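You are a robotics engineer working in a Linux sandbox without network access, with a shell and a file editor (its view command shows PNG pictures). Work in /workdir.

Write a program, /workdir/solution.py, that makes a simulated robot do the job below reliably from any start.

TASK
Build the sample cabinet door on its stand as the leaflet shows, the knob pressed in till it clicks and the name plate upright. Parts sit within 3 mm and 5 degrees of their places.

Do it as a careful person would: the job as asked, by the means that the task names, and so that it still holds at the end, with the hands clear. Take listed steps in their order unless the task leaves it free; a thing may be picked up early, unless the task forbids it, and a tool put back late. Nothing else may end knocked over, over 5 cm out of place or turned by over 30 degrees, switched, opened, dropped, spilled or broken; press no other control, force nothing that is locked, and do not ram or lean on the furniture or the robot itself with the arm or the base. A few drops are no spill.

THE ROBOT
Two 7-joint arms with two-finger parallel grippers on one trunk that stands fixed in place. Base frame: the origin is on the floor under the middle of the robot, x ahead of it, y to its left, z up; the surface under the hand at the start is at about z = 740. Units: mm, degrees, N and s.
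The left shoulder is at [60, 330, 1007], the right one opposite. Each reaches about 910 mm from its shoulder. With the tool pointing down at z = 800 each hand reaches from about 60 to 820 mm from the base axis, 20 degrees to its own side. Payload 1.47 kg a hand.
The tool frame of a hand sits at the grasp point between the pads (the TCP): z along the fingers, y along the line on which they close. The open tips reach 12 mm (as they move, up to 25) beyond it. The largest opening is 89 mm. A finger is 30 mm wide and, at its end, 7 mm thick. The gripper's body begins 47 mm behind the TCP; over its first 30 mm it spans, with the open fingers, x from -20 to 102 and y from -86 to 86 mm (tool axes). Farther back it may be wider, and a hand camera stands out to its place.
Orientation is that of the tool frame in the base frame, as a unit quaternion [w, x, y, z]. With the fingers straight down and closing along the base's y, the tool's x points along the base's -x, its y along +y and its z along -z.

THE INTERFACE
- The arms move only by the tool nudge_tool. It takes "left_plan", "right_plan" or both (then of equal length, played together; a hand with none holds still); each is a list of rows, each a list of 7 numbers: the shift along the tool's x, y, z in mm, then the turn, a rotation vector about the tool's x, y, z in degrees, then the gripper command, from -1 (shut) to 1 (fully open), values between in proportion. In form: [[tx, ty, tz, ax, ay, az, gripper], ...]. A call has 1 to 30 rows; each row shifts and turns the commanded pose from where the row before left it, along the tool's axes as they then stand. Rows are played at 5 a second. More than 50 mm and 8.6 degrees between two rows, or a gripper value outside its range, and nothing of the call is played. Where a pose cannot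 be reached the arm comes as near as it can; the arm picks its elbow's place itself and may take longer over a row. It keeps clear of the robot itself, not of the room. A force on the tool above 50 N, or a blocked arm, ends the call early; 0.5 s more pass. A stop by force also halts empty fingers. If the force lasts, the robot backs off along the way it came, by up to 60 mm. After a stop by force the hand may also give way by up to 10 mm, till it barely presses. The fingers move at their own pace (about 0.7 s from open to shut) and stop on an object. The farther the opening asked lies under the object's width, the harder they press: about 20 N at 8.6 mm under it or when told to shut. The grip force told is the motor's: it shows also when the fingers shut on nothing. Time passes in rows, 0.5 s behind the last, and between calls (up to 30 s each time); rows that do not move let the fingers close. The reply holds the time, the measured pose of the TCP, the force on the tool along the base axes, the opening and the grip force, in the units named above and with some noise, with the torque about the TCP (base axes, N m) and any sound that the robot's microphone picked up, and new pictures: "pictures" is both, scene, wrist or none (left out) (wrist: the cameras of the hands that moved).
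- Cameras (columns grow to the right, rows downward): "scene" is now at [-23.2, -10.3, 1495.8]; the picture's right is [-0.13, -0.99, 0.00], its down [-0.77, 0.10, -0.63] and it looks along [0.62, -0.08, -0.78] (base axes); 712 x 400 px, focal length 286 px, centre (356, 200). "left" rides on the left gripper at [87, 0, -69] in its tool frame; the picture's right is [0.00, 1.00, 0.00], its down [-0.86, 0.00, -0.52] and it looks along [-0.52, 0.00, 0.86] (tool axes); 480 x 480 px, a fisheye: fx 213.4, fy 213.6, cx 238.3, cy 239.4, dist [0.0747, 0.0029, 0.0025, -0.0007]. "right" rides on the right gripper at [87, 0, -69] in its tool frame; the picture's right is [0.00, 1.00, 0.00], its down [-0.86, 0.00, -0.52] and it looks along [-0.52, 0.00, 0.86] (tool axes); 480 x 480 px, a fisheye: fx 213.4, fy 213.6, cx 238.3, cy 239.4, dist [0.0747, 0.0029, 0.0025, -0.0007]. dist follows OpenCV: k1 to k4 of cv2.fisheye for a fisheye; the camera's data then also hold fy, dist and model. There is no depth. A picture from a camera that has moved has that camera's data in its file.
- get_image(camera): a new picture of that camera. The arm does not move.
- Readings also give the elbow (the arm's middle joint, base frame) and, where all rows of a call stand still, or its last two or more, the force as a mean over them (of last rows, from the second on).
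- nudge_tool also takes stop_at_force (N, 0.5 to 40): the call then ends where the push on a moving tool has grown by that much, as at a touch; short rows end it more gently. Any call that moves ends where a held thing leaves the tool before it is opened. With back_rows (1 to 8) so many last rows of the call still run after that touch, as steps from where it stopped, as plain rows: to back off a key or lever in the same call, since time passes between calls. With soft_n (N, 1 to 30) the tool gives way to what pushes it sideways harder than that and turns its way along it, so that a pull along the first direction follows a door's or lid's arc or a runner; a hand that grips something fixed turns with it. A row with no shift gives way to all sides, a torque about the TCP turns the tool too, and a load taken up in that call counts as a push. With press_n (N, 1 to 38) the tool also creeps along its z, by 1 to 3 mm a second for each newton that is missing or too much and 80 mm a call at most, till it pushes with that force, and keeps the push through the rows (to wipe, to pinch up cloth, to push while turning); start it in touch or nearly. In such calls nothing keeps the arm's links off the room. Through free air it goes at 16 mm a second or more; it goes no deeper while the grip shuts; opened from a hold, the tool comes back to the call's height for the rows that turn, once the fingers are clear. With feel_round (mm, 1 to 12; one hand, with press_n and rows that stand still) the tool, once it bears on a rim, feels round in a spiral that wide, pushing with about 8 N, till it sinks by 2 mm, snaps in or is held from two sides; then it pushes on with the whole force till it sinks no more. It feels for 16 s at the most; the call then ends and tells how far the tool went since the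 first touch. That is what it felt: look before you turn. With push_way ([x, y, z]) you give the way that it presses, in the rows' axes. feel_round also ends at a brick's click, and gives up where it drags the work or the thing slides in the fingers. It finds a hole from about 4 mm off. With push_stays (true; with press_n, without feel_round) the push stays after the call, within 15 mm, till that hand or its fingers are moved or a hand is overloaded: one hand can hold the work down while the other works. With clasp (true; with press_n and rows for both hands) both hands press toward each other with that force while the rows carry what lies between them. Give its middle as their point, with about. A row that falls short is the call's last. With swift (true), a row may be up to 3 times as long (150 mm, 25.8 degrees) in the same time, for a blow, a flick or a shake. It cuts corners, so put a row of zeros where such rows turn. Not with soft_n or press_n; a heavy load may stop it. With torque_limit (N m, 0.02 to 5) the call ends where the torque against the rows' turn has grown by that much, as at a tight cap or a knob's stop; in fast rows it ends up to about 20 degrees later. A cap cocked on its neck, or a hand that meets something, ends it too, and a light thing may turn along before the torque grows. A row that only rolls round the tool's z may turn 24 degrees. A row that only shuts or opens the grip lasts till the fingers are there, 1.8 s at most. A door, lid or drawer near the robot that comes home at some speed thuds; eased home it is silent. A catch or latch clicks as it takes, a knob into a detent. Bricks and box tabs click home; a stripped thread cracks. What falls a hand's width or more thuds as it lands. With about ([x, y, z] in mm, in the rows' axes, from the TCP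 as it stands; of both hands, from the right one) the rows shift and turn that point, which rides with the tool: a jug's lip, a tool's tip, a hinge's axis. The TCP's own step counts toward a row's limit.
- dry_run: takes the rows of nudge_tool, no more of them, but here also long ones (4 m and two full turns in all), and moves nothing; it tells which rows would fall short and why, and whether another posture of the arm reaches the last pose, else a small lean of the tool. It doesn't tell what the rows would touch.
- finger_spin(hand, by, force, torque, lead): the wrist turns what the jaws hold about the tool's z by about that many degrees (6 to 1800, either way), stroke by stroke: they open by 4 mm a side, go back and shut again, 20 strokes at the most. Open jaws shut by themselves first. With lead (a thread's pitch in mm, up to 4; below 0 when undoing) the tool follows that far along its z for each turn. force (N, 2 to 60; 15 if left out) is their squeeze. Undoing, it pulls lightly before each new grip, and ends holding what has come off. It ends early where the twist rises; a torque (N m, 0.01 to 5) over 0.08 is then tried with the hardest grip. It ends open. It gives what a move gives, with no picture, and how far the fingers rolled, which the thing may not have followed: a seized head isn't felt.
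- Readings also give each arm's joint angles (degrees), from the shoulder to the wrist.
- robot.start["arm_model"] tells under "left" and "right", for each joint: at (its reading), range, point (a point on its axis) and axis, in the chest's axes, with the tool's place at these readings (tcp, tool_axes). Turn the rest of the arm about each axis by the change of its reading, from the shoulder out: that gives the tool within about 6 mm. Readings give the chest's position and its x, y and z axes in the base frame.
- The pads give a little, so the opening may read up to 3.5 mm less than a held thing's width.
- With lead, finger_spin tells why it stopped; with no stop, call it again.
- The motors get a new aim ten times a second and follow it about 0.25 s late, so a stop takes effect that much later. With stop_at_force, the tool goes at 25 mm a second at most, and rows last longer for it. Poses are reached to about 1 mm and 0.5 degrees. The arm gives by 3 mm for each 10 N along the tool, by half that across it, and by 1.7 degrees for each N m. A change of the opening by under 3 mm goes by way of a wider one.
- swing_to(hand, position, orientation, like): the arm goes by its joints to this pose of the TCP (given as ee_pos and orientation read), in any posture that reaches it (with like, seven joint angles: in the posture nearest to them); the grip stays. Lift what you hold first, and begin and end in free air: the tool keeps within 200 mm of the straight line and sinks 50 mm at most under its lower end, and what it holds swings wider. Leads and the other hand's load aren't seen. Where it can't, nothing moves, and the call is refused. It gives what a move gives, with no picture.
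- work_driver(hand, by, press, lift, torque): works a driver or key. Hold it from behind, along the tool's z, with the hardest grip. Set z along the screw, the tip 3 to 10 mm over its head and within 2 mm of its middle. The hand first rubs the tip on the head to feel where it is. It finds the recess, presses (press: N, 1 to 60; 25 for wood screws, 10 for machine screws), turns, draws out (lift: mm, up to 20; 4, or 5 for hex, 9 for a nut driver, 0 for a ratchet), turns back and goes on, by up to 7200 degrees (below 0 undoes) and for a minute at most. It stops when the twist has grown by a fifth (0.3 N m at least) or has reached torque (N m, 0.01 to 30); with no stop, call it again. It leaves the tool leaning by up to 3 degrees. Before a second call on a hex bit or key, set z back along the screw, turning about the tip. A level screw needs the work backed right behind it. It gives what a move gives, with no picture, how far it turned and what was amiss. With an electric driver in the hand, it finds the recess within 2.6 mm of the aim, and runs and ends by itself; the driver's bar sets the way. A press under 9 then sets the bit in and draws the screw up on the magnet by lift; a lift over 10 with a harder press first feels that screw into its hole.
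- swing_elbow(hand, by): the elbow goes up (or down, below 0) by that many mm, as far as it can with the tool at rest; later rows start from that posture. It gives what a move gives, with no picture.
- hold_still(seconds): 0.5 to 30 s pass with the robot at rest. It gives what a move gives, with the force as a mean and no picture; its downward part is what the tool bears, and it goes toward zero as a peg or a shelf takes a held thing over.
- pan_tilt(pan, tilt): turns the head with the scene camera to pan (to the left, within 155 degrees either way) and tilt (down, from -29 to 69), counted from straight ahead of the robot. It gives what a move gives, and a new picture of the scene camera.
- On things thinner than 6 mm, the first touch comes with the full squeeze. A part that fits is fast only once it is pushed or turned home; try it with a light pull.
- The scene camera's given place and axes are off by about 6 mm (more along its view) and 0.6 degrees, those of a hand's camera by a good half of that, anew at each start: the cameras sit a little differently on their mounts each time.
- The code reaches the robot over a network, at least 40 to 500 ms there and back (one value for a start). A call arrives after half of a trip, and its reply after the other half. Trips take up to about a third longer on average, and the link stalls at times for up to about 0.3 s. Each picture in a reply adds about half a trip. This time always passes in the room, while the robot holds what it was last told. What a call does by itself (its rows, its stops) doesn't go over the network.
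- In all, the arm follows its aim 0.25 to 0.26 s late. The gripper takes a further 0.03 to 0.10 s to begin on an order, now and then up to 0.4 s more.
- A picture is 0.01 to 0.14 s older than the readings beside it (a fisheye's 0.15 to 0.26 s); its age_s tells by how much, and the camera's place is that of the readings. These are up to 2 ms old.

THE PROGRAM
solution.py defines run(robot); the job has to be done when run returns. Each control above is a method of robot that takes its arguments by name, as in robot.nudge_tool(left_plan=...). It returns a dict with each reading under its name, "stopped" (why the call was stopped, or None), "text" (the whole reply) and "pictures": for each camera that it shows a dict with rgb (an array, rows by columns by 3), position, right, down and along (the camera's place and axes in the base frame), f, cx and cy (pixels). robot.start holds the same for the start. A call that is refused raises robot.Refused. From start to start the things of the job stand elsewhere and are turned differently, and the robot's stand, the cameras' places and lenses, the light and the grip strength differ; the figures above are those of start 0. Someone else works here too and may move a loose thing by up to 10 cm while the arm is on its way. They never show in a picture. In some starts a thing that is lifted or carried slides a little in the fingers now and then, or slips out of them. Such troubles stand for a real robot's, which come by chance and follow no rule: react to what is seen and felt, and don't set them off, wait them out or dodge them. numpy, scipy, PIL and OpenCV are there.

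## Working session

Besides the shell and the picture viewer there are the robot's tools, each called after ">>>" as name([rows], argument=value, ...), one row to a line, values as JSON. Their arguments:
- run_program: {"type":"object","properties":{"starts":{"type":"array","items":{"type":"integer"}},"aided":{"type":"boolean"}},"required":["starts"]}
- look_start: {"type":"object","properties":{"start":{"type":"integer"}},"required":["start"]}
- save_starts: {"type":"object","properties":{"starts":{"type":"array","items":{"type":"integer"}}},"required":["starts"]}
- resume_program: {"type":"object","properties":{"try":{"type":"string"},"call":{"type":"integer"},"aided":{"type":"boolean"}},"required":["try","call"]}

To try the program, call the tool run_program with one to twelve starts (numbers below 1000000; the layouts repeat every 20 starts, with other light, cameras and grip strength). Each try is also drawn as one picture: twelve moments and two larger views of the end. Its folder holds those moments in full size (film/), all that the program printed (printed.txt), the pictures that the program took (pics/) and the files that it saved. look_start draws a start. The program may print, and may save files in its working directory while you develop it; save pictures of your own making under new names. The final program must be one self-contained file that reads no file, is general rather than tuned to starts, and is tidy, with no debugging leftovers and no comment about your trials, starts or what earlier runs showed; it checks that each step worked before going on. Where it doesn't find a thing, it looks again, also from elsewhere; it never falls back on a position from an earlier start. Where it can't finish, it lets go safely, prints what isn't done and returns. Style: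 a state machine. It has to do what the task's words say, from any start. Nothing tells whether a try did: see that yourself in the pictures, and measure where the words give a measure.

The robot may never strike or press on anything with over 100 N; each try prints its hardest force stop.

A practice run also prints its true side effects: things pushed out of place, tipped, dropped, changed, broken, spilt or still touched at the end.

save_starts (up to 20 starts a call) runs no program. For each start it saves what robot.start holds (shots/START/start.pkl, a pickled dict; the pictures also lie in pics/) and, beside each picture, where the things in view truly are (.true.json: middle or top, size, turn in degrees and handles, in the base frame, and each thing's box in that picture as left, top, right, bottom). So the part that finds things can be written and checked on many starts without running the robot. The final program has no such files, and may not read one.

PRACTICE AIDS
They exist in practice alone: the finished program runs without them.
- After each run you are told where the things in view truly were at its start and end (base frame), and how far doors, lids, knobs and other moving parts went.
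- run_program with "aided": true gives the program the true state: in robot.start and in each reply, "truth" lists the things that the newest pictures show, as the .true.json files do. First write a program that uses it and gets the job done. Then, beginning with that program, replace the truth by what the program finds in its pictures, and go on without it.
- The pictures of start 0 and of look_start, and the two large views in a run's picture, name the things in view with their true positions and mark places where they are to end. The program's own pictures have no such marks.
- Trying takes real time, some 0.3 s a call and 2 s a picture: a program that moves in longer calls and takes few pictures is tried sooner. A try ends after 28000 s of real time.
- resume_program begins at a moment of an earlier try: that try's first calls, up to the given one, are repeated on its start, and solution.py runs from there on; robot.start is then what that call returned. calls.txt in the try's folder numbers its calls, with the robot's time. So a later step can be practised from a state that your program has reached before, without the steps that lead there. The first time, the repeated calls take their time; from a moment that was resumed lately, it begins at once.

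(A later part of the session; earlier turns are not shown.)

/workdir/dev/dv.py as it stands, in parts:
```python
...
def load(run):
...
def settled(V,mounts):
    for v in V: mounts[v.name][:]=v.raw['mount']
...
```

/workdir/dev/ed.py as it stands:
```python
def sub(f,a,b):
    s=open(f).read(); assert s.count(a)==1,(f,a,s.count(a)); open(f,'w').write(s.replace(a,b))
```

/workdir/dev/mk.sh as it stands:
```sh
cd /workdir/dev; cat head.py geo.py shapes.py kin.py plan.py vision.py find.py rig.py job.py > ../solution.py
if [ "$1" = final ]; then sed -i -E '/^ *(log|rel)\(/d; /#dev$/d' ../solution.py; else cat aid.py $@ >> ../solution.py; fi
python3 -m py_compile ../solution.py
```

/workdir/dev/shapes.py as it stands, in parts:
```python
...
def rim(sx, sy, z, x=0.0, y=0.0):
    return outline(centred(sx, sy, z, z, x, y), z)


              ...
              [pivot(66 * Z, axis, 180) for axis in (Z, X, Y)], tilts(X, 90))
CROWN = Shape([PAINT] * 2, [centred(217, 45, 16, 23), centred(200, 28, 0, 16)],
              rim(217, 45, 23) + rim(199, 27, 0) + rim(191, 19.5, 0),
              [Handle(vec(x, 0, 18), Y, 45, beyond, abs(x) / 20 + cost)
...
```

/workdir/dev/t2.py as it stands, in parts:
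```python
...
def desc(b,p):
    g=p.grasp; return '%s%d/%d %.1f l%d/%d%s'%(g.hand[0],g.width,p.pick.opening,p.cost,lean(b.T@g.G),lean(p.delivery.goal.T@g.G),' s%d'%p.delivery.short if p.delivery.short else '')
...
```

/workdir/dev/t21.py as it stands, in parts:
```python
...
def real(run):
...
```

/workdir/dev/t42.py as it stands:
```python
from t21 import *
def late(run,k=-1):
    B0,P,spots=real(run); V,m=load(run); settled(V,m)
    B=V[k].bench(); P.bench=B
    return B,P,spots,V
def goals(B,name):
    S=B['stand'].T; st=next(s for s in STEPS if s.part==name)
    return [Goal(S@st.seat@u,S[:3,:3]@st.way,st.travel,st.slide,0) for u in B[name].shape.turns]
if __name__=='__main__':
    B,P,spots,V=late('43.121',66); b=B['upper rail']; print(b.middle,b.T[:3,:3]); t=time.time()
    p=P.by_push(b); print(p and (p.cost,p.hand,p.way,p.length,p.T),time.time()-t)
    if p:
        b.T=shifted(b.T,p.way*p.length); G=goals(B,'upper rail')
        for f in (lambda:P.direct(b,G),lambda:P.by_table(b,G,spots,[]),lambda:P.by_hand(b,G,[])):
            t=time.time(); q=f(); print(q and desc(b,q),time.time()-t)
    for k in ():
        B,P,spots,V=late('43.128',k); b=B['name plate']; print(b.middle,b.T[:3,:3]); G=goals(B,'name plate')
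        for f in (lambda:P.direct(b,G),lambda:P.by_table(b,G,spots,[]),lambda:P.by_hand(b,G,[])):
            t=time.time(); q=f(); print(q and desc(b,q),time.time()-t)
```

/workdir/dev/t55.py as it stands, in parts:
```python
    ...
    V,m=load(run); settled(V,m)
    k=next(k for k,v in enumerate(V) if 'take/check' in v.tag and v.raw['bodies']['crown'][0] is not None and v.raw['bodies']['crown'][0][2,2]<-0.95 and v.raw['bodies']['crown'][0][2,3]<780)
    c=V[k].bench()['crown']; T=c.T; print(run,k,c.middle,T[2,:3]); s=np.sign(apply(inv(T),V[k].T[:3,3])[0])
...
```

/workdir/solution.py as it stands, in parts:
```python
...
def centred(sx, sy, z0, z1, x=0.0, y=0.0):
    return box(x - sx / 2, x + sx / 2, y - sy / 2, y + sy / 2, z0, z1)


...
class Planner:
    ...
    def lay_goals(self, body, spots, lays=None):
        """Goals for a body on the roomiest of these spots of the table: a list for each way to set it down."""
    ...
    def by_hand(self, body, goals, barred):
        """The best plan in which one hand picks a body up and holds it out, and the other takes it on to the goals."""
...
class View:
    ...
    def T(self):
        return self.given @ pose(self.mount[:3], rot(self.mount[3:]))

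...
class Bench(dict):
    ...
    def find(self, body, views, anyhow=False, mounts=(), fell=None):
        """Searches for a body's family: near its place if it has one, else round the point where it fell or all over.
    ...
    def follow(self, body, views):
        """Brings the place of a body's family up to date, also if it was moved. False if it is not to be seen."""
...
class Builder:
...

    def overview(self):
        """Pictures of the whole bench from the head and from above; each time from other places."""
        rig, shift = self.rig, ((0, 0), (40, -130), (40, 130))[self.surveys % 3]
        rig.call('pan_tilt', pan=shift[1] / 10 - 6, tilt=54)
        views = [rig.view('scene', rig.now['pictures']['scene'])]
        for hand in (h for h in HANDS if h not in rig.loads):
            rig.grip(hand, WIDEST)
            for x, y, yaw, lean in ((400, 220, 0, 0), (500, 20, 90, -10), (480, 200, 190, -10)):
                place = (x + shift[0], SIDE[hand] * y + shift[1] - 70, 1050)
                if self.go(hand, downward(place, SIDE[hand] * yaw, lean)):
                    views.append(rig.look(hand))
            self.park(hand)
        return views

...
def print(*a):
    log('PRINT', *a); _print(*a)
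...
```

View /workdir/v.png

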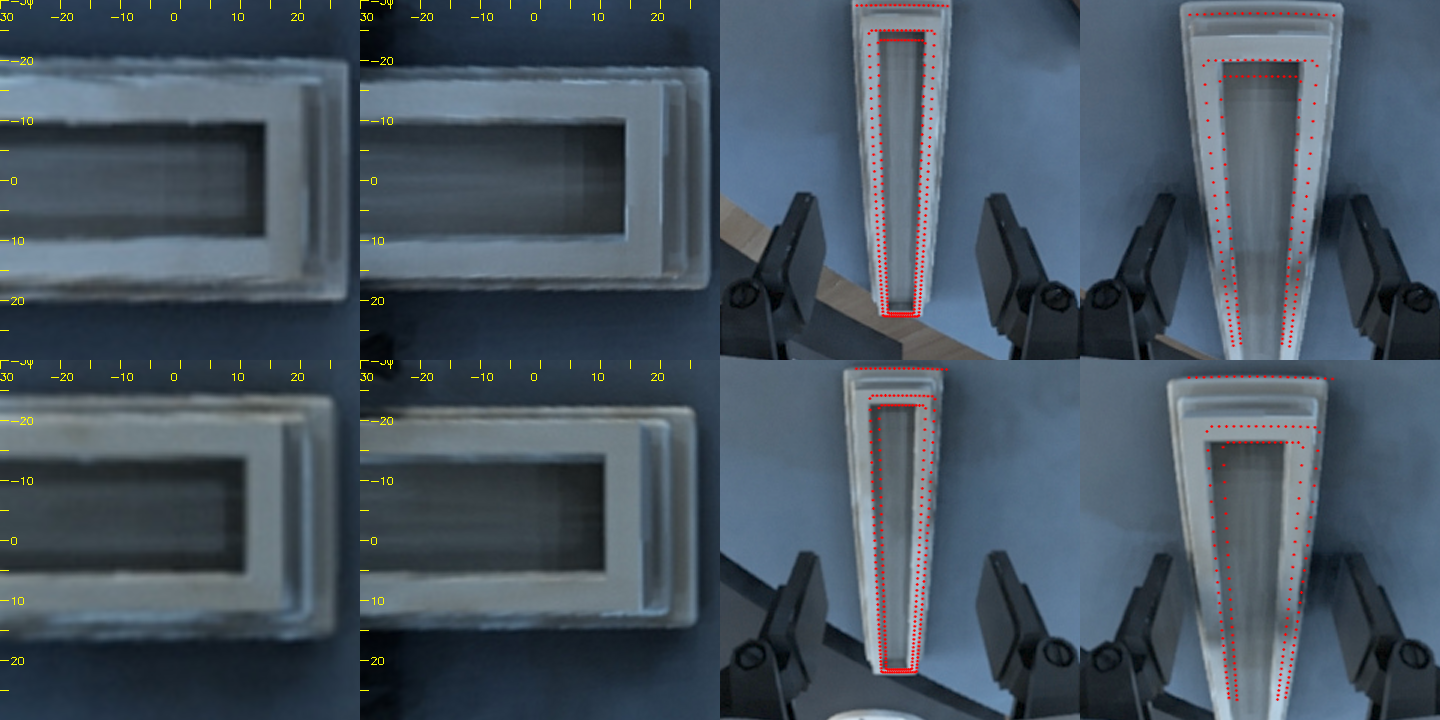

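```bash
cd /workdir/dev; export OMP_NUM_THREADS=1; python3 - <<'E'
from ed import sub
sub('shapes.py','centred(200, 28, 0, 16)','centred(204.5, 33, 0, 16)')
sub('shapes.py','rim(199, 27, 0)','rim(203.5, 32, 0)')
E
cat > t56.py <<'E'
from t42 import *
import dv; dv.log=lambda *a:None
for run in ('51.48','51.59','51.40'):
    V,m=load(run); settled(V,m)
    ks=[k for k,v in enumerate(V) if k>20 and 'overview' in v.tag and v.raw['bodies']['crown'][0] is None]; ks=[k for n,k in enumerate(ks) if k==ks[0]+n][:7]
    B=V[ks[0]].bench(); c=B['crown']; old=V[ks[-1]+2].bench()['crown']
    ok=B.find(c,[V[k] for k in ks],True,fell=old.middle+30); print(run,old.middle,old.T[2,:3],'->',c.middle,c.T[2,:3],round(B.last.support,2),end=' ')
    k=next(k for k in range(ks[-1],len(V)) if 'take/check' in V[k].tag); B.follow(c,[V[k]]); print(c.middle,round(B.last.support,2),flush=True)
    _,P,spots=real(run); P.bench=B; t=time.time(); q=P.by_hand(c,P.lay_goals(c,spots)[0][:16:2],[]); print('   ',q and desc(c,q),q and q.relay.delivery.goal.T[2,2],round(time.time()-t),flush=True)
E
timeout 280 python3 t56.py; sh mk.sh final; cd ..; awk 'length>120{print FILENAME": "FNR}' solution.py; grep -n "log(\|rel(\|#dev\|\.last\|traceback\|experiment" solution.py
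```

```text
51.48 [312.11 -49.76 754.29] [-0.    0.12 -0.99] -> [311.83 -48.63 751.5 ] [-0.  0. -1.] 0.86 [311.24 -48.98 751.5 ] 0.79
    r45/61 23.5 l0/90 1.0 29
51.59 [ 269.78 -151.1   751.5 ] [-0.  0. -1.] -> [ 270.24 -151.16  751.5 ] [-0.  0. -1.] 0.86 [ 269.93 -150.02  751.5 ] 0.73
    r45/61 24.8 l0/90 1.0 26
51.40 [ 377.75 -240.16  751.5 ] [ 0.  0. -1.] -> [ 378.13 -239.94  751.5 ] [ 0.  0. -1.] 0.88 [ 378.39 -240.57  751.5 ] 0.82
    r45/61 26.1 l0/90 1.0 24
1000:    r, g, b = np.moveaxis(np.log(picture + 6), -1, 0)
1235:            level = np.log(view.sample(uv).mean(-1) + 6)
```

```bash
cd /workdir; cp solution.py dev/old/final_052.py
```

```text
(no output)
```

>>> run_program(starts=[400,401,403,404,406,409,411,412,414,415,418,419])

```text
start 400: the program ran to its end; ended at 997 s after 630 calls; force stops 0; side effects: none; picture: runs/052_start400/film.png
truly, at the start (base frame, mm): sample stand middle [575.0, -127.0, 756.0], turned -87.0 degrees; plain stile middle [635.0, 48.0, 854.0], turned -94.0 degrees; drilled stile middle [587.0, 117.0, 854.0], turned -94.0 degrees; door rail middle [469.0, -364.0, 759.0], turned 89.0 degrees; door rail middle [444.0, -54.0, 759.0], turned -96.0 degrees; door panel middle [651.0, -362.0, 814.0], turned -88.0 degrees; crown moulding middle [371.0, -55.0, 751.0], turned 96.0 degrees; name plate middle [576.0, -364.0, 773.0], turned -88.0 degrees; square knob middle [698.0, 2.0, 758.0], turned 64.0 degrees; stile holder middle [579.0, 85.0, 755.0], turned -94.0 degrees; slate strip middle [576.0, 237.0, 746.0], turned -87.0 degrees; amber strip middle [626.0, 237.0, 746.0], turned -94.0 degrees; pearl strip middle [676.0, 237.0, 746.0], turned -88.0 degrees; black strip middle [591.0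, 377.0, 746.0], turned -88.0 degrees; square stone tile middle [741.0, 237.0, 746.0], turned -96.0 degrees; copper strip middle [651.0, 377.0, 746.0], turned -89.0 degrees
truly, at the end (base frame, mm): sample stand middle [575.0, -127.0, 756.0], turned -87.0 degrees; plain stile middle [581.0, -50.0, 856.0], turned -87.0 degrees; drilled stile middle [588.0, -202.0, 856.0], turned -87.0 degrees; door rail middle [585.0, -126.0, 791.0], turned -87.0 degrees; door rail middle [585.0, -126.0, 943.0], turned -87.0 degrees; door panel middle [585.0, -126.0, 867.0], turned -87.0 degrees; crown moulding middle [585.0, -127.0, 964.0], turned 93.0 degrees; name plate middle [533.0, -128.0, 775.0], turned -87.0 degrees; square knob middle [571.0, -208.0, 917.0], turned -87.0 degrees
lower rail: the right hand lost its load
The door is built.

start 401: the program ran to its end; ended at 893 s after 527 calls; force stops 0; side effects: none; picture: runs/052_start401/film.png
truly, at the start (base frame, mm): sample stand middle [348.0, 147.0, 756.0], turned -98.0 degrees; plain stile middle [595.0, 36.0, 854.0], turned -102.0 degrees; drilled stile middle [556.0, 111.0, 854.0], turned -102.0 degrees; door rail middle [300.0, -314.0, 759.0], turned 0.0 degrees; door rail middle [390.0, -75.0, 759.0], turned -92.0 degrees; door panel middle [578.0, -307.0, 814.0], turned -108.0 degrees; crown moulding middle [295.0, -149.0, 751.0], turned -95.0 degrees; name plate middle [507.0, -284.0, 773.0], turned -108.0 degrees; square knob middle [512.0, -92.0, 758.0], turned 103.0 degrees; slate strip middle [476.0, 237.0, 746.0], turned -87.0 degrees; amber strip middle [526.0, 237.0, 746.0], turned -94.0 degrees; pearl strip middle [576.0, 237.0, 746.0], turned -88.0 degrees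; stile holder middle [545.0, 80.0, 755.0], turned -102.0 degrees; black strip middle [491.0, 377.0, 746.0], turned -88.0 degrees; copper strip middle [551.0, 377.0, 746.0], turned -89.0 degrees; square stone tile middle [641.0, 237.0, 746.0], turned -96.0 degrees
truly, at the end (base frame, mm): sample stand middle [348.0, 147.0, 756.0], turned -98.0 degrees; plain stile middle [368.0, 221.0, 856.0], turned -97.0 degrees; drilled stile middle [348.0, 70.0, 856.0], turned -97.0 degrees; door rail middle [358.0, 146.0, 791.0], turned -98.0 degrees; door rail middle [358.0, 146.0, 943.0], turned -98.0 degrees; door panel middle [358.0, 146.0, 867.0], turned -98.0 degrees; crown moulding middle [358.0, 145.0, 964.0], turned -97.0 degrees; name plate middle [306.0, 152.0, 775.0], turned -98.0 degrees; square knob middle [330.0, 68.0, 917.0], turned -97.0 degrees; wick cup middle [516.0, -486.0, 769.0], turned -90.0 degrees; black strip middle [491.0, 377.0, 746.0], turned -88.0 degrees
The door is built.

start 403: the program ran to its end; ended at 773 s after 525 calls; force stops 0; side effects: none; picture: runs/052_start403/film.png
truly, at the start (base frame, mm): sample stand middle [479.0, -129.0, 756.0], turned -99.0 degrees; plain stile middle [603.0, 66.0, 854.0], turned -91.0 degrees; drilled stile middle [552.0, 133.0, 854.0], turned -91.0 degrees; door rail middle [289.0, 45.0, 759.0], turned 103.0 degrees; door rail middle [365.0, -83.0, 759.0], turned -88.0 degrees; door panel middle [488.0, -356.0, 814.0], turned -96.0 degrees; crown moulding middle [274.0, -172.0, 751.0], turned 106.0 degrees; name plate middle [413.0, -349.0, 773.0], turned -96.0 degrees; square knob middle [392.0, 49.0, 758.0], turned -84.0 degrees; panel holder middle [453.0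, -353.0, 754.0], turned -96.0 degrees; stile holder middle [546.0, 100.0, 755.0], turned -91.0 degrees; slate strip middle [476.0, 237.0, 746.0], turned -87.0 degrees; amber strip middle [526.0, 237.0, 746.0], turned -94.0 degrees; pearl strip middle [576.0, 237.0, 746.0], turned -88.0 degrees; wick cup middle [516.0, -486.0, 769.0], turned -90.0 degrees; square stone tile middle [641.0, 237.0, 746.0], turned -96.0 degrees
truly, at the end (base frame, mm): sample stand middle [479.0, -129.0, 756.0], turned -99.0 degrees; plain stile middle [501.0, -55.0, 856.0], turned -98.0 degrees; drilled stile middle [477.0, -205.0, 856.0], turned -99.0 degrees; door rail middle [489.0, -130.0, 791.0], turned 81.0 degrees; door rail middle [489.0, -130.0, 943.0], turned -99.0 degrees; door panel middle [489.0, -130.0, 867.0], turned -99.0 degrees; crown moulding middle [489.0, -131.0, 964.0], turned 81.0 degrees; name plate middle [438.0, -122.0, 775.0], turned -99.0 degrees; square knob middle [459.0, -208.0, 917.0], turned 81.0 degrees; panel holder middle [453.0, -353.0, 754.0], turned -96.0 degrees; wick cup middle [516.0, -486.0, 769.0], turned -90.0 degrees; black strip middle [491.0, 377.0, 746.0], turned -88.0 degrees
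lower rail: the right hand lost its load
The door is built.

start 404: the program ran to its end; ended at 636 s after 435 calls; force stops 0; side effects: none; picture: runs/052_start404/film.png
truly, at the start (base frame, mm): sample stand middle [531.0, -161.0, 756.0], turned -91.0 degrees; plain stile middle [625.0, 30.0, 854.0], turned -85.0 degrees; drilled stile middle [567.0, 91.0, 854.0], turned -85.0 degrees; door rail middle [420.0, 72.0, 759.0], turned 99.0 degrees; door rail middle [409.0, -131.0, 759.0], turned -95.0 degrees; door panel middle [527.0, -399.0, 814.0], turned -92.0 degrees; crown moulding middle [336.0, -300.0, 751.0], turned -89.0 degrees; name plate middle [452.0, -396.0, 773.0], turned -92.0 degrees; square knob middle [428.0, -262.0, 758.0], turned -160.0 degrees; panel holder middle [492.0, -398.0, 754.0], turned -92.0 degrees; wick cup middle [566.0, -536.0, 769.0], turned -90.0 degrees; stile holder middle [565.0, 58.0, 755.0], turned -85.0 degrees; basil pot middle [671.0, -536.0, 791.0], turned -90.0 degrees; wick cup middle [566.0, -618.0, 769.0], turned -90.0 degrees; slate strip middle [526.0, 187.0, 746.0], turned -87.0 degrees; amber strip middle [576.0, 187.0, 746.0], turned -94.0 degrees
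truly, at the end (base frame, mm): sample stand middle [531.0, -161.0, 756.0], turned -91.0 degrees; plain stile middle [543.0, -85.0, 856.0], turned -91.0 degrees; drilled stile middle [540.0, -238.0, 856.0], turned -91.0 degrees; door rail middle [542.0, -161.0, 791.0], turned 89.0 degrees; door rail middle [541.0, -161.0, 943.0], turned -91.0 degrees; door panel middle [541.0, -161.0, 867.0], turned -91.0 degrees; crown moulding middle [541.0, -161.0, 964.0], turned -91.0 degrees; name plate middle [489.0, -161.0, 775.0], turned -91.0 degrees; square knob middle [523.0, -242.0, 917.0], turned 89.0 degrees; panel holder middle [492.0, -398.0, 754.0], turned -92.0 degrees
The door is built.

start 406: the program ran to its end; ended at 678 s after 498 calls; force stops 0; side effects: none; picture: runs/052_start406/film.png
truly, at the start (base frame, mm): 
truly, at the end (base frame, mm): sample stand middle [531.0, -37.0, 756.0], turned -94.0 degrees; plain stile middle [546.0, 39.0, 856.0], turned -94.0 degrees; drilled stile middle [535.0, -113.0, 856.0], turned -94.0 degrees; door rail middle [541.0, -37.0, 791.0], turned 86.0 degrees; door rail middle [541.0, -37.0, 943.0], turned -94.0 degrees; door panel middle [541.0, -37.0, 867.0], turned -94.0 degrees; crown moulding middle [541.0, -38.0, 964.0], turned -94.0 degrees; name plate middle [489.0, -33.0, 775.0], turned -95.0 degrees; square knob middle [517.0, -117.0, 917.0], turned -94.0 degrees
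The door is built.

start 409: the program ran to its end; ended at 905 s after 516 calls; force stops 0; side effects: none; picture: runs/052_start409/film.png
truly, at the start (base frame, mm): sample stand middle [539.0, -229.0, 756.0], turned 90.0 degrees; plain stile middle [650.0, -36.0, 854.0], turned -98.0 degrees; drilled stile middle [607.0, 37.0, 854.0], turned -98.0 degrees; door rail middle [433.0, -436.0, 759.0], turned -85.0 degrees; door rail middle [426.0, -145.0, 759.0], turned -92.0 degrees; door panel middle [616.0, -463.0, 814.0], turned -97.0 degrees; crown moulding middle [345.0, -243.0, 751.0], turned -97.0 degrees; name plate middle [542.0, -454.0, 773.0], turned -97.0 degrees; square knob middle [656.0, -182.0, 758.0], turned 88.0 degrees; panel holder middle [581.0, -459.0, 754.0], turned -97.0 degrees; wick cup middle [566.0, -586.0, 769.0], turned -90.0 degrees; slate strip middle [526.0, 137.0, 746.0], turned -87.0 degrees; stile holder middle [597.0, 5.0, 755.0], turned -98.0 degrees; amber strip middle [576.0, 137.0, 746.0], turned -94.0 degrees; wick cup middle [566.0, -668.0, 769.0], turned -90.0 degrees; basil pot middle [671.0, -586.0, 791.0], turned -90.0 degrees
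truly, at the end (base frame, mm): sample stand middle [539.0, -229.0, 756.0], turned 90.0 degrees; plain stile middle [530.0, -306.0, 856.0], turned 91.0 degrees; drilled stile middle [529.0, -153.0, 856.0], turned 90.0 degrees; door rail middle [529.0, -229.0, 791.0], turned -90.0 degrees; door rail middle [529.0, -230.0, 943.0], turned -90.0 degrees; door panel middle [529.0, -231.0, 867.0], turned -90.0 degrees; crown moulding middle [529.0, -229.0, 964.0], turned -90.0 degrees; square knob middle [546.0, -148.0, 917.0], turned 95.0 degrees
The door is built.

start 411: the program ran to its end; ended at 692 s after 474 calls; force stops 0; side effects: none; picture: runs/052_start411/film.png
truly, at the start (base frame, mm): sample stand middle [538.0, -181.0, 756.0], turned -91.0 degrees; plain stile middle [653.0, -2.0, 854.0], turned -89.0 degrees; drilled stile middle [599.0, 63.0, 854.0], turned -89.0 degrees; door rail middle [419.0, -10.0, 759.0], turned 3.0 degrees; door rail middle [418.0, -116.0, 759.0], turned -89.0 degrees; door panel middle [566.0, -411.0, 814.0], turned -90.0 degrees; crown moulding middle [328.0, -193.0, 751.0], turned -87.0 degrees; name plate middle [491.0, -410.0, 773.0], turned -90.0 degrees; square knob middle [467.0, 134.0, 750.0], turned 37.0 degrees; amber strip middle [471.0, 202.0, 746.0], turned -83.0 degrees; slate strip middle [526.0, 187.0, 746.0], turned -87.0 degrees; stile holder middle [595.0, 30.0, 755.0], turned -89.0 degrees; panel holder middle [531.0, -410.0, 754.0], turned -90.0 degrees; pearl strip middle [626.0, 187.0, 746.0], turned -88.0 degrees; black strip middle [541.0, 327.0, 746.0], turned -88.0 degrees; square stone tile middle [691.0, 187.0, 746.0], turned -96.0 degrees
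truly, at the end (base frame, mm): sample stand middle [538.0, -181.0, 756.0], turned -91.0 degrees; plain stile middle [549.0, -105.0, 856.0], turned -90.0 degrees; drilled stile middle [546.0, -257.0, 856.0], turned -91.0 degrees; door rail middle [548.0, -181.0, 791.0], turned -91.0 degrees; door rail middle [548.0, -180.0, 943.0], turned -91.0 degrees; door panel middle [548.0, -180.0, 867.0], turned -91.0 degrees; crown moulding middle [548.0, -181.0, 964.0], turned -91.0 degrees; name plate middle [495.0, -180.0, 775.0], turned -91.0 degrees; square knob middle [529.0, -262.0, 917.0], turned 89.0 degrees
The door is built.

start 412: the program ran to its end; ended at 1218 s after 773 calls; force stops 0; side effects: none; picture: runs/052_start412/film.png
truly, at the start (base frame, mm): sample stand middle [517.0, -122.0, 756.0], turned 97.0 degrees; plain stile middle [586.0, 60.0, 854.0], turned -89.0 degrees; drilled stile middle [532.0, 125.0, 854.0], turned -89.0 degrees; door rail middle [349.0, -259.0, 759.0], turned -55.0 degrees; door rail middle [368.0, -73.0, 759.0], turned -83.0 degrees; door panel middle [579.0, -359.0, 814.0], turned -98.0 degrees; crown moulding middle [251.0, -55.0, 751.0], turned 93.0 degrees; name plate middle [505.0, -349.0, 773.0], turned -98.0 degrees; square knob middle [687.0, 132.0, 758.0], turned -77.0 degrees; slate strip middle [476.0, 237.0, 746.0], turned -87.0 degrees; amber strip middle [526.0, 237.0, 746.0], turned -94.0 degrees; stile holder middle [528.0, 92.0, 755.0], turned -89.0 degrees; pearl strip middle [576.0, 237.0, 746.0], turned -88.0 degrees; black strip middle [491.0, 377.0, 746.0], turned -88.0 degrees; square stone tile middle [641.0, 237.0, 746.0], turned -96.0 degrees; copper strip middle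 [551.0, 377.0, 746.0], turned -89.0 degrees
truly, at the end (base frame, mm): sample stand middle [517.0, -122.0, 756.0], turned 97.0 degrees; plain stile middle [517.0, -199.0, 856.0], turned 98.0 degrees; drilled stile middle [497.0, -48.0, 856.0], turned 97.0 degrees; door rail middle [507.0, -123.0, 791.0], turned -83.0 degrees; door rail middle [507.0, -123.0, 943.0], turned -83.0 degrees; door panel middle [507.0, -122.0, 867.0], turned -83.0 degrees; crown moulding middle [507.0, -123.0, 964.0], turned 97.0 degrees; square knob middle [513.0, -40.0, 917.0], turned 97.0 degrees; wick cup middle [516.0, -486.0, 769.0], turned -90.0 degrees; black strip middle [491.0, 377.0, 746.0], turned -88.0 degrees
knob: the left hand lost its load
knob: the right hand lost its load
knob: the part has been moved
knob: the part has been moved
knob: the part has been moved
knob: the part has been moved
The door is built.

start 414: the program ran to its end; ended at 655 s after 446 calls; force stops 0; side effects: none; picture: runs/052_start414/film.png
truly, at the start (base frame, mm): sample stand middle [566.0, -27.0, 756.0], turned -82.0 degrees; plain stile middle [659.0, 175.0, 854.0], turned -81.0 degrees; drilled stile middle [596.0, 232.0, 854.0], turned -81.0 degrees; door rail middle [361.0, -59.0, 759.0], turned -100.0 degrees; door rail middle [417.0, 16.0, 759.0], turned -89.0 degrees; door panel middle [629.0, -263.0, 814.0], turned -94.0 degrees; crown moulding middle [283.0, -109.0, 751.0], turned -89.0 degrees; name plate middle [554.0, -258.0, 773.0], turned -94.0 degrees; square knob middle [485.0, 180.0, 750.0], turned -169.0 degrees; stile holder middle [597.0, 199.0, 755.0], turned -81.0 degrees; slate strip middle [526.0, 337.0, 746.0], turned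 -87.0 degrees; panel holder middle [594.0, -261.0, 754.0], turned -94.0 degrees
truly, at the end (base frame, mm): sample stand middle [566.0, -27.0, 756.0], turned -82.0 degrees; plain stile middle [566.0, 50.0, 856.0], turned -82.0 degrees; drilled stile middle [586.0, -101.0, 856.0], turned -82.0 degrees; door rail middle [576.0, -25.0, 791.0], turned -82.0 degrees; door rail middle [576.0, -25.0, 943.0], turned -82.0 degrees; door panel middle [576.0, -25.0, 867.0], turned -82.0 degrees; crown moulding middle [576.0, -25.0, 964.0], turned 98.0 degrees; name plate middle [524.0, -32.0, 775.0], turned -82.0 degrees; square knob middle [570.0, -108.0, 917.0], turned 95.0 degrees
The door is built.

start 415: the program ran to its end; ended at 685 s after 480 calls; force stops 0; side effects: none; picture: runs/052_start415/film.png
truly, at the start (base frame, mm): sample stand middle [616.0, -82.0, 756.0], turned 175.0 degrees; plain stile middle [698.0, 70.0, 854.0], turned -95.0 degrees; drilled stile middle [651.0, 141.0, 854.0], turned -95.0 degrees; door rail middle [416.0, -127.0, 759.0], turned -92.0 degrees; door rail middle [459.0, -61.0, 759.0], turned -86.0 degrees; door panel middle [593.0, -340.0, 814.0], turned -116.0 degrees; crown moulding middle [347.0, -184.0, 751.0], turned -82.0 degrees; name plate middle [526.0, -307.0, 773.0], turned -116.0 degrees; square knob middle [395.0, 55.0, 758.0], turned 125.0 degrees; panel holder middle [562.0, -325.0, 754.0], turned -116.0 degrees; slate strip middle [576.0, 237.0, 746.0], turned -87.0 degrees; stile holder middle [643.0, 108.0, 755.0], turned -95.0 degrees; amber strip middle [626.0, 237.0, 746.0], turned -94.0 degrees; pearl strip middle [676.0, 237.0, 746.0], turned -88.0 degrees; wick cup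 middle [616.0, -486.0, 769.0], turned -90.0 degrees; black strip middle [591.0, 377.0, 746.0], turned -88.0 degrees
truly, at the end (base frame, mm): sample stand middle [616.0, -82.0, 756.0], turned 175.0 degrees; plain stile middle [691.0, -98.0, 856.0], turned 175.0 degrees; drilled stile middle [539.0, -85.0, 856.0], turned 175.0 degrees; door rail middle [615.0, -92.0, 791.0], turned 175.0 degrees; door rail middle [615.0, -92.0, 943.0], turned -5.0 degrees; door panel middle [614.0, -92.0, 867.0], turned 175.0 degrees; crown moulding middle [615.0, -91.0, 964.0], turned -5.0 degrees; name plate middle [620.0, -40.0, 775.0], turned 175.0 degrees; square knob middle [536.0, -68.0, 917.0], turned -5.0 degrees
The door is built.

start 418: the program ran to its end; ended at 639 s after 437 calls; force stops 0; side effects: none; picture: runs/052_start418/film.png
truly, at the start (base frame, mm): sample stand middle [471.0, -213.0, 756.0], turned -95.0 degrees; plain stile middle [552.0, -38.0, 854.0], turned -96.0 degrees; drilled stile middle [507.0, 33.0, 854.0], turned -96.0 degrees; door rail middle [331.0, -249.0, 759.0], turned -90.0 degrees; door rail middle [369.0, -208.0, 759.0], turned -90.0 degrees; door panel middle [547.0, -436.0, 814.0], turned -73.0 degrees; crown moulding middle [232.0, -140.0, 751.0], turned 92.0 degrees; name plate middle [475.0, -458.0, 773.0], turned -73.0 degrees; square knob middle [575.0, -189.0, 758.0], turned -174.0 degrees; panel holder middle [513.0, -446.0, 754.0], turned -73.0 degrees; wick cup middle [516.0, -586.0, 769.0], turned -90.0 degrees; stile holder middle [498.0, 1.0, 755.0], turned -96.0 degrees; amber strip middle [526.0, 137.0, 746.0], turned -94.0 degrees; pearl strip middle [576.0, 137.0, 746.0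], turned -88.0 degrees; slate strip middle [476.0, 137.0, 746.0], turned -87.0 degrees; basil pot middle [621.0, -586.0, 791.0], turned -90.0 degrees
truly, at the end (base frame, mm): sample stand middle [471.0, -213.0, 756.0], turned -95.0 degrees; plain stile middle [487.0, -138.0, 856.0], turned -94.0 degrees; drilled stile middle [475.0, -290.0, 856.0], turned -95.0 degrees; door rail middle [482.0, -214.0, 791.0], turned 85.0 degrees; door rail middle [481.0, -214.0, 943.0], turned -95.0 degrees; door panel middle [481.0, -215.0, 867.0], turned -95.0 degrees; crown moulding middle [481.0, -214.0, 964.0], turned 85.0 degrees; name plate middle [430.0, -210.0, 775.0], turned -95.0 degrees; square knob middle [457.0, -294.0, 917.0], turned -95.0 degrees; panel holder middle [513.0, -446.0, 754.0], turned -73.0 degrees
The door is built.

start 419: the program ran to its end; ended at 719 s after 477 calls; force stops 0; side effects: none; picture: runs/052_start419/film.png
truly, at the start (base frame, mm): sample stand middle [515.0, -89.0, 756.0], turned 95.0 degrees; plain stile middle [459.0, 104.0, 854.0], turned -82.0 degrees; drilled stile middle [398.0, 163.0, 854.0], turned -82.0 degrees; door rail middle [399.0, -329.0, 759.0], turned 122.0 degrees; door rail middle [371.0, -43.0, 759.0], turned -85.0 degrees; door panel middle [593.0, -315.0, 814.0], turned -95.0 degrees; crown moulding middle [268.0, -150.0, 751.0], turned -97.0 degrees; name plate middle [518.0, -308.0, 773.0], turned -95.0 degrees; square knob middle [459.0, 238.0, 750.0], turned 147.0 degrees; stile holder middle [397.0, 129.0, 755.0], turned -82.0 degrees; slate strip middle [477.0, 288.0, 746.0], turned -86.0 degrees; amber strip middle [526.0, 287.0, 746.0], turned -94.0 degrees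; pearl strip middle [576.0, 287.0, 746.0], turned -88.0 degrees; panel holder middle [558.0, -312.0, 754.0], turned -95.0 degrees
truly, at the end (base frame, mm): sample stand middle [515.0, -89.0, 756.0], turned 95.0 degrees; plain stile middle [512.0, -166.0, 856.0], turned 95.0 degrees; drilled stile middle [498.0, -14.0, 856.0], turned 95.0 degrees; door rail middle [505.0, -90.0, 791.0], turned 95.0 degrees; door rail middle [505.0, -90.0, 943.0], turned -85.0 degrees; door panel middle [505.0, -91.0, 867.0], turned -85.0 degrees; crown moulding middle [506.0, -90.0, 965.0], turned -85.0 degrees; name plate middle [557.0, -86.0, 775.0], turned 95.0 degrees; square knob middle [515.0, -8.0, 917.0], turned -85.0 degrees; wick cup middle [516.0, -436.0, 769.0], turned -90.0 degrees; black strip middle [491.0, 427.0, 746.0], turned -88.0 degrees; wick cup middle [516.0, -518.0, 769.0], turned -90.0 degrees
knob: the fingers met something
The door is built.
```

```bash
cd /workdir; cmp solution.py dev/old/final_052.py && echo same; wc solution.py; cd dev; python3 chk.py 052 "{12:(517,-122,97.5),14:(566,-27,-82),15:(616,-82,175),18:(471,-214,-95),19:(515,-90,95)}"; cat chk.py
```

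```text
same
  2074  13422 103336 solution.py
import sys,glob,json,cv2,numpy as np
sys.path.insert(0,'/workdir/dev/old'); from final_049 import *
ST={0:(575,-127,-87),1:(348,147,-98),2:(498,-82,-91),3:(479,-129,-99),4:(531,-161,-91),5:(525,-122,100),6:(531,-37,-94),7:(541,-93,91),8:(523,-32,-91),9:(539,-229,90),10:(469,-124,-94),11:(538,-181,-91)}
if len(sys.argv)>2: ST.update(eval(sys.argv[2]))
ims=[]
for d in sorted(glob.glob('/workdir/runs/%s_*'%sys.argv[1])):
    n=int(d.split('start')[1]); f=[p for p in sorted(glob.glob(d+'/pics/*.png'),key=lambda p:int(p.split('/')[-1].split('_')[0])) if 'scene' not in p][-1]
    data=json.load(open(f[:-3]+'json')); data['rgb']=cv2.imread(f)
    v=View(data,np.zeros(6),{},None); x,y,a=ST[n%20]; S=flat_pose(x,y,740,a)@STEPS[-1].seat
    c=v.project(apply(S,vec(0,0,36))); z=2.0; M=np.float32([[z,0,160-z*c[0]],[0,z,120-z*c[1]]]); im=cv2.warpAffine(data['rgb'],M,(320,240),flags=cv2.INTER_CUBIC)
    for p in ((-35,0,50),(35,0,50),(-35,0,22),(35,0,22)):
        cv2.drawMarker(im,tuple((M@np.r_[v.project(apply(S,vec(*p))),1]).round().astype(int).tolist()),(0,0,255),0,8)
    cv2.putText(im,str(n),(4,16),0,0.55,(0,255,255)); ims.append(im)
while len(ims)%4: ims.append(ims[0]*0)
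cv2.imwrite('/workdir/v.png',np.vstack([np.hstack(ims[i:i+4]) for i in range(0,len(ims),4)]))
```

View /workdir/v.png

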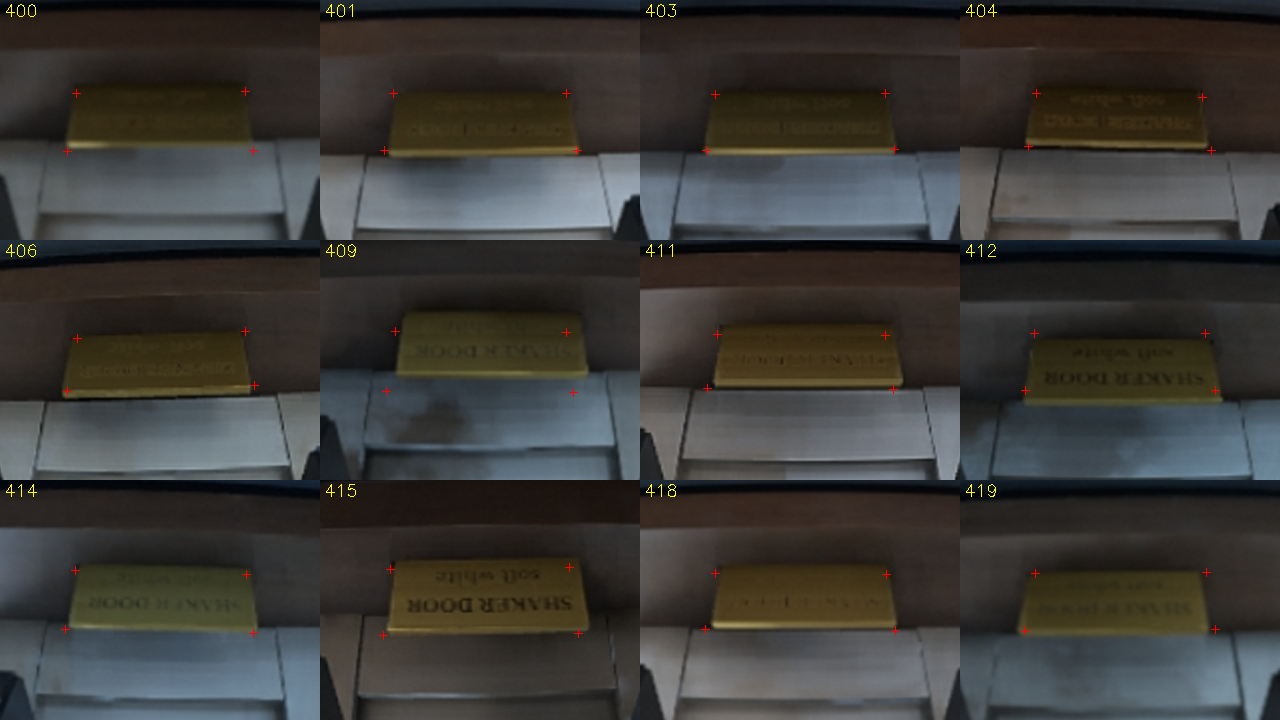

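```bash
cd /workdir; ls -d runs/052_*; for s in 412 409 419; do echo == $s; cat runs/052_*start$s/printed.txt; ls runs/052_*start$s; done
```

```text
runs/052_start400
runs/052_start401
runs/052_start403
runs/052_start404
runs/052_start406
runs/052_start409
runs/052_start411
runs/052_start412
runs/052_start414
runs/052_start415
runs/052_start418
runs/052_start419
== 412
knob: the left hand lost its load
knob: the right hand lost its load
knob: the part has been moved
knob: the part has been moved
knob: the part has been moved
knob: the part has been moved
The door is built.
calls.txt
film
film.png
pics
printed.txt
solution.py
== 409
The door is built.
calls.txt
film
film.png
pics
printed.txt
solution.py
== 419
knob: the fingers met something
The door is built.
calls.txt
film
film.png
pics
printed.txt
solution.py
```

View /workdir/runs/052_start412/film.png

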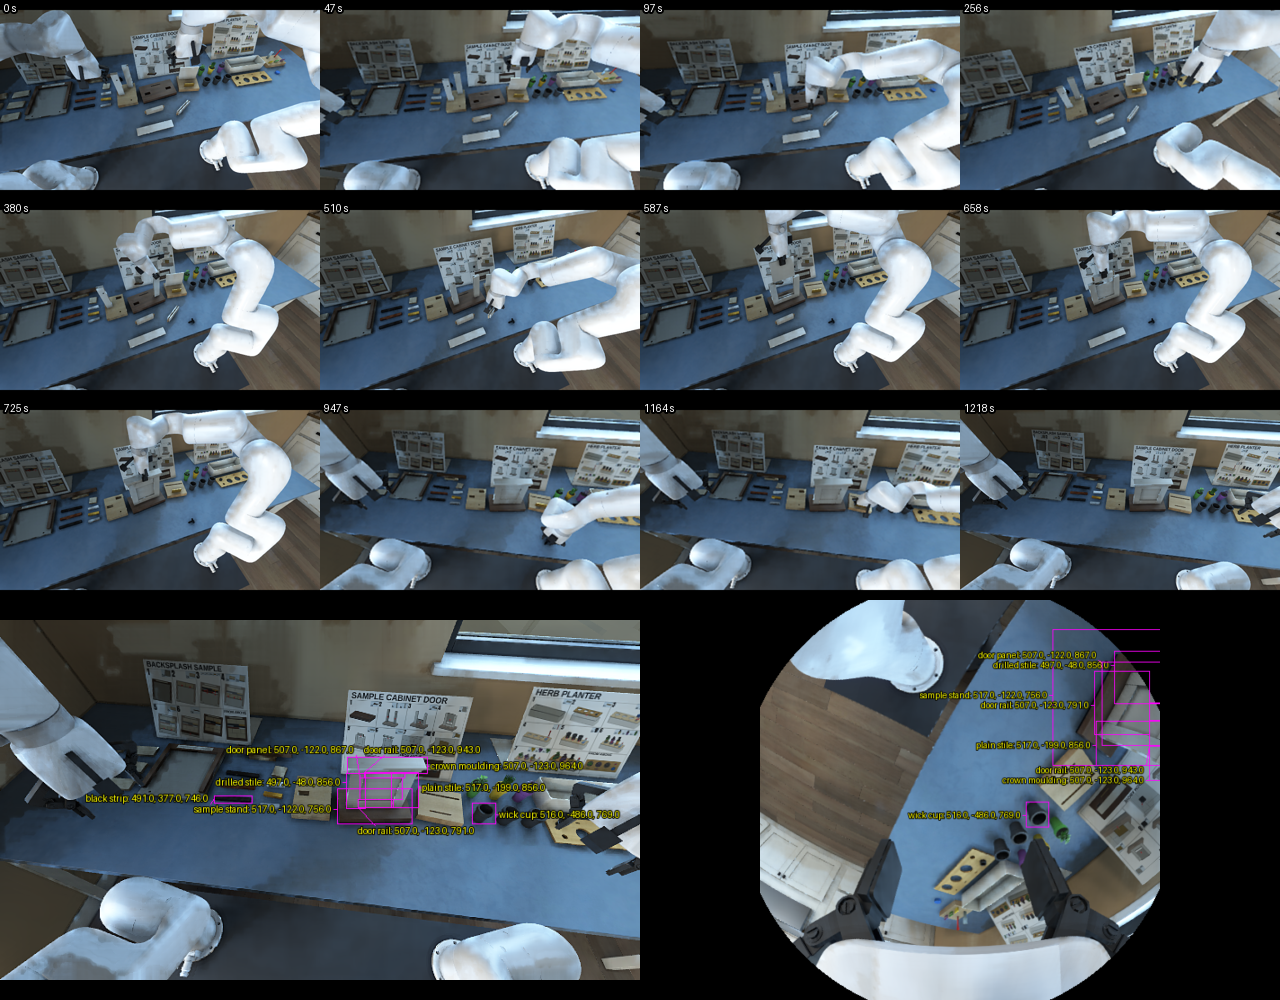

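```bash
cd /workdir; cmp solution.py runs/052_start412/solution.py && echo same_as_run; python3 -c "import ast;ast.parse(open('solution.py').read());print('ok')"; grep -n -i -E "open\(|truth|pickle|imwrite|imread|debug|trial|start[0-9]" solution.py; grep -n "print(" solution.py; sed -n 1,40p solution.py
```

```text
same_as_run
ok
1210:    def trial(share, T):
1215:    pool = [trial(share, T @ pose(R=rot(X, roll))) for share, T in hits for roll in range(0, 360, 45)]
1221:        pool.append(trial(share, body.T @ inv(frame) @ change))
1325:                trial = Body(part.shape, pads @ start, part.hand)
1326:                fit([(trial, views, moves(start, (1.2, 0.4, 2.5), (0.5, 3, 0.5), np.zeros(3)))], others, (6, 3, 2))
1327:                distance, angle = gap(inv(anchor) @ pads, inv(trial.T) @ pads)
1328:                worth = trial.found * min(1, stay.seen / max(trial.seen, 1)) - 0.3 * (distance + angle)
1330:                    best, most = trial, worth
1336:        sight, trials = tool_pose(part.middle, part.middle - CAMERA, X), []
1338:            trial = Body(part.shape, shifted(part.T, aside * sight[:3, 0]), part.hand)
1339:            fit([(trial, [view], moves(inv(sight) @ part.T, (2, 0.3, 0), (0, 0, 0)))], self.known(part), (7, 4, 3))
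1340:            trials.append((trial.found - 1.2 * gap(trial.T, part.T)[0], trial))
1341:        best = max(trials, key=lambda t: t[0])[1]
1352:        whole, trial, middle = self.whole(base), Body(part.shape, base.T @ seat), pose(part.shape.middle)
1354:                (trial, views, moves(trial.T, (2, 2, 2), (1, 1, 1), trial.middle))]
1356:        distance, angle = gap(whole.T @ seat @ middle, trial.T @ middle)
1357:        if trial.support > 0.45 and distance < 4.5 and angle < (1.6 if part.shape is CROWN else 5):
1529:                print(f'{self.step.part if self.todo else "end"}: {trouble}')
1532:        print('Not done: ' + ', '.join(step.part for step in self.todo) if self.todo else 'The door is built.')
"""Builds the sample cabinet door on its stand.

The program keeps a model of the bench made of boxes. It finds the things in pictures,
plans every grasp and arm motion against that model, looks again before each grasp and
each joint, and makes the joints by touch.
"""
from collections import namedtuple
from itertools import product

import cv2
import numpy as np
from scipy import ndimage
from scipy.sparse.csgraph import dijkstra
from scipy.spatial.transform import Rotation


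# ---------------------------------------------------------------- geometry

X, Y, Z = np.eye(3)


def vec(*a):
    return np.array(a, float)


def norm(v):
    return np.linalg.norm(v, axis=-1)


def unit(v):
    return v / (norm(v)[..., None] + 1e-12)


def rot(axis, deg=1.0):
    """Matrix of the rotation vector axis * deg, in degrees."""
    return cv2.Rodrigues(np.radians(np.asarray(axis, float) * deg))[0]


def rotvec(R):
    return Rotation.from_matrix(R).as_rotvec(degrees=True)
```

```bash
cd /workdir; cmp solution.py runs/052_start412/solution.py && echo same_as_run; grep -n -i click runs/052_start412/calls.txt | cut -c1-200 | tail -5; python3 - <<'E'
import glob,cv2,numpy as np
fs=[p for p in sorted(glob.glob('/workdir/runs/052_start412/pics/*.png'),key=lambda p:int(p.split('/')[-1].split('_')[0])) if 'scene' not in p][-12:]
ims=[]
for f in fs:
    im=cv2.imread(f); cv2.putText(im,f.split('/')[-1],(4,18),0,0.6,(0,255,255),2); ims.append(im)
cv2.imwrite('/workdir/knob412.png',np.vstack([np.hstack(ims[i:i+4]) for i in range(0,12,4)]))
E
```

```text
same_as_run
```

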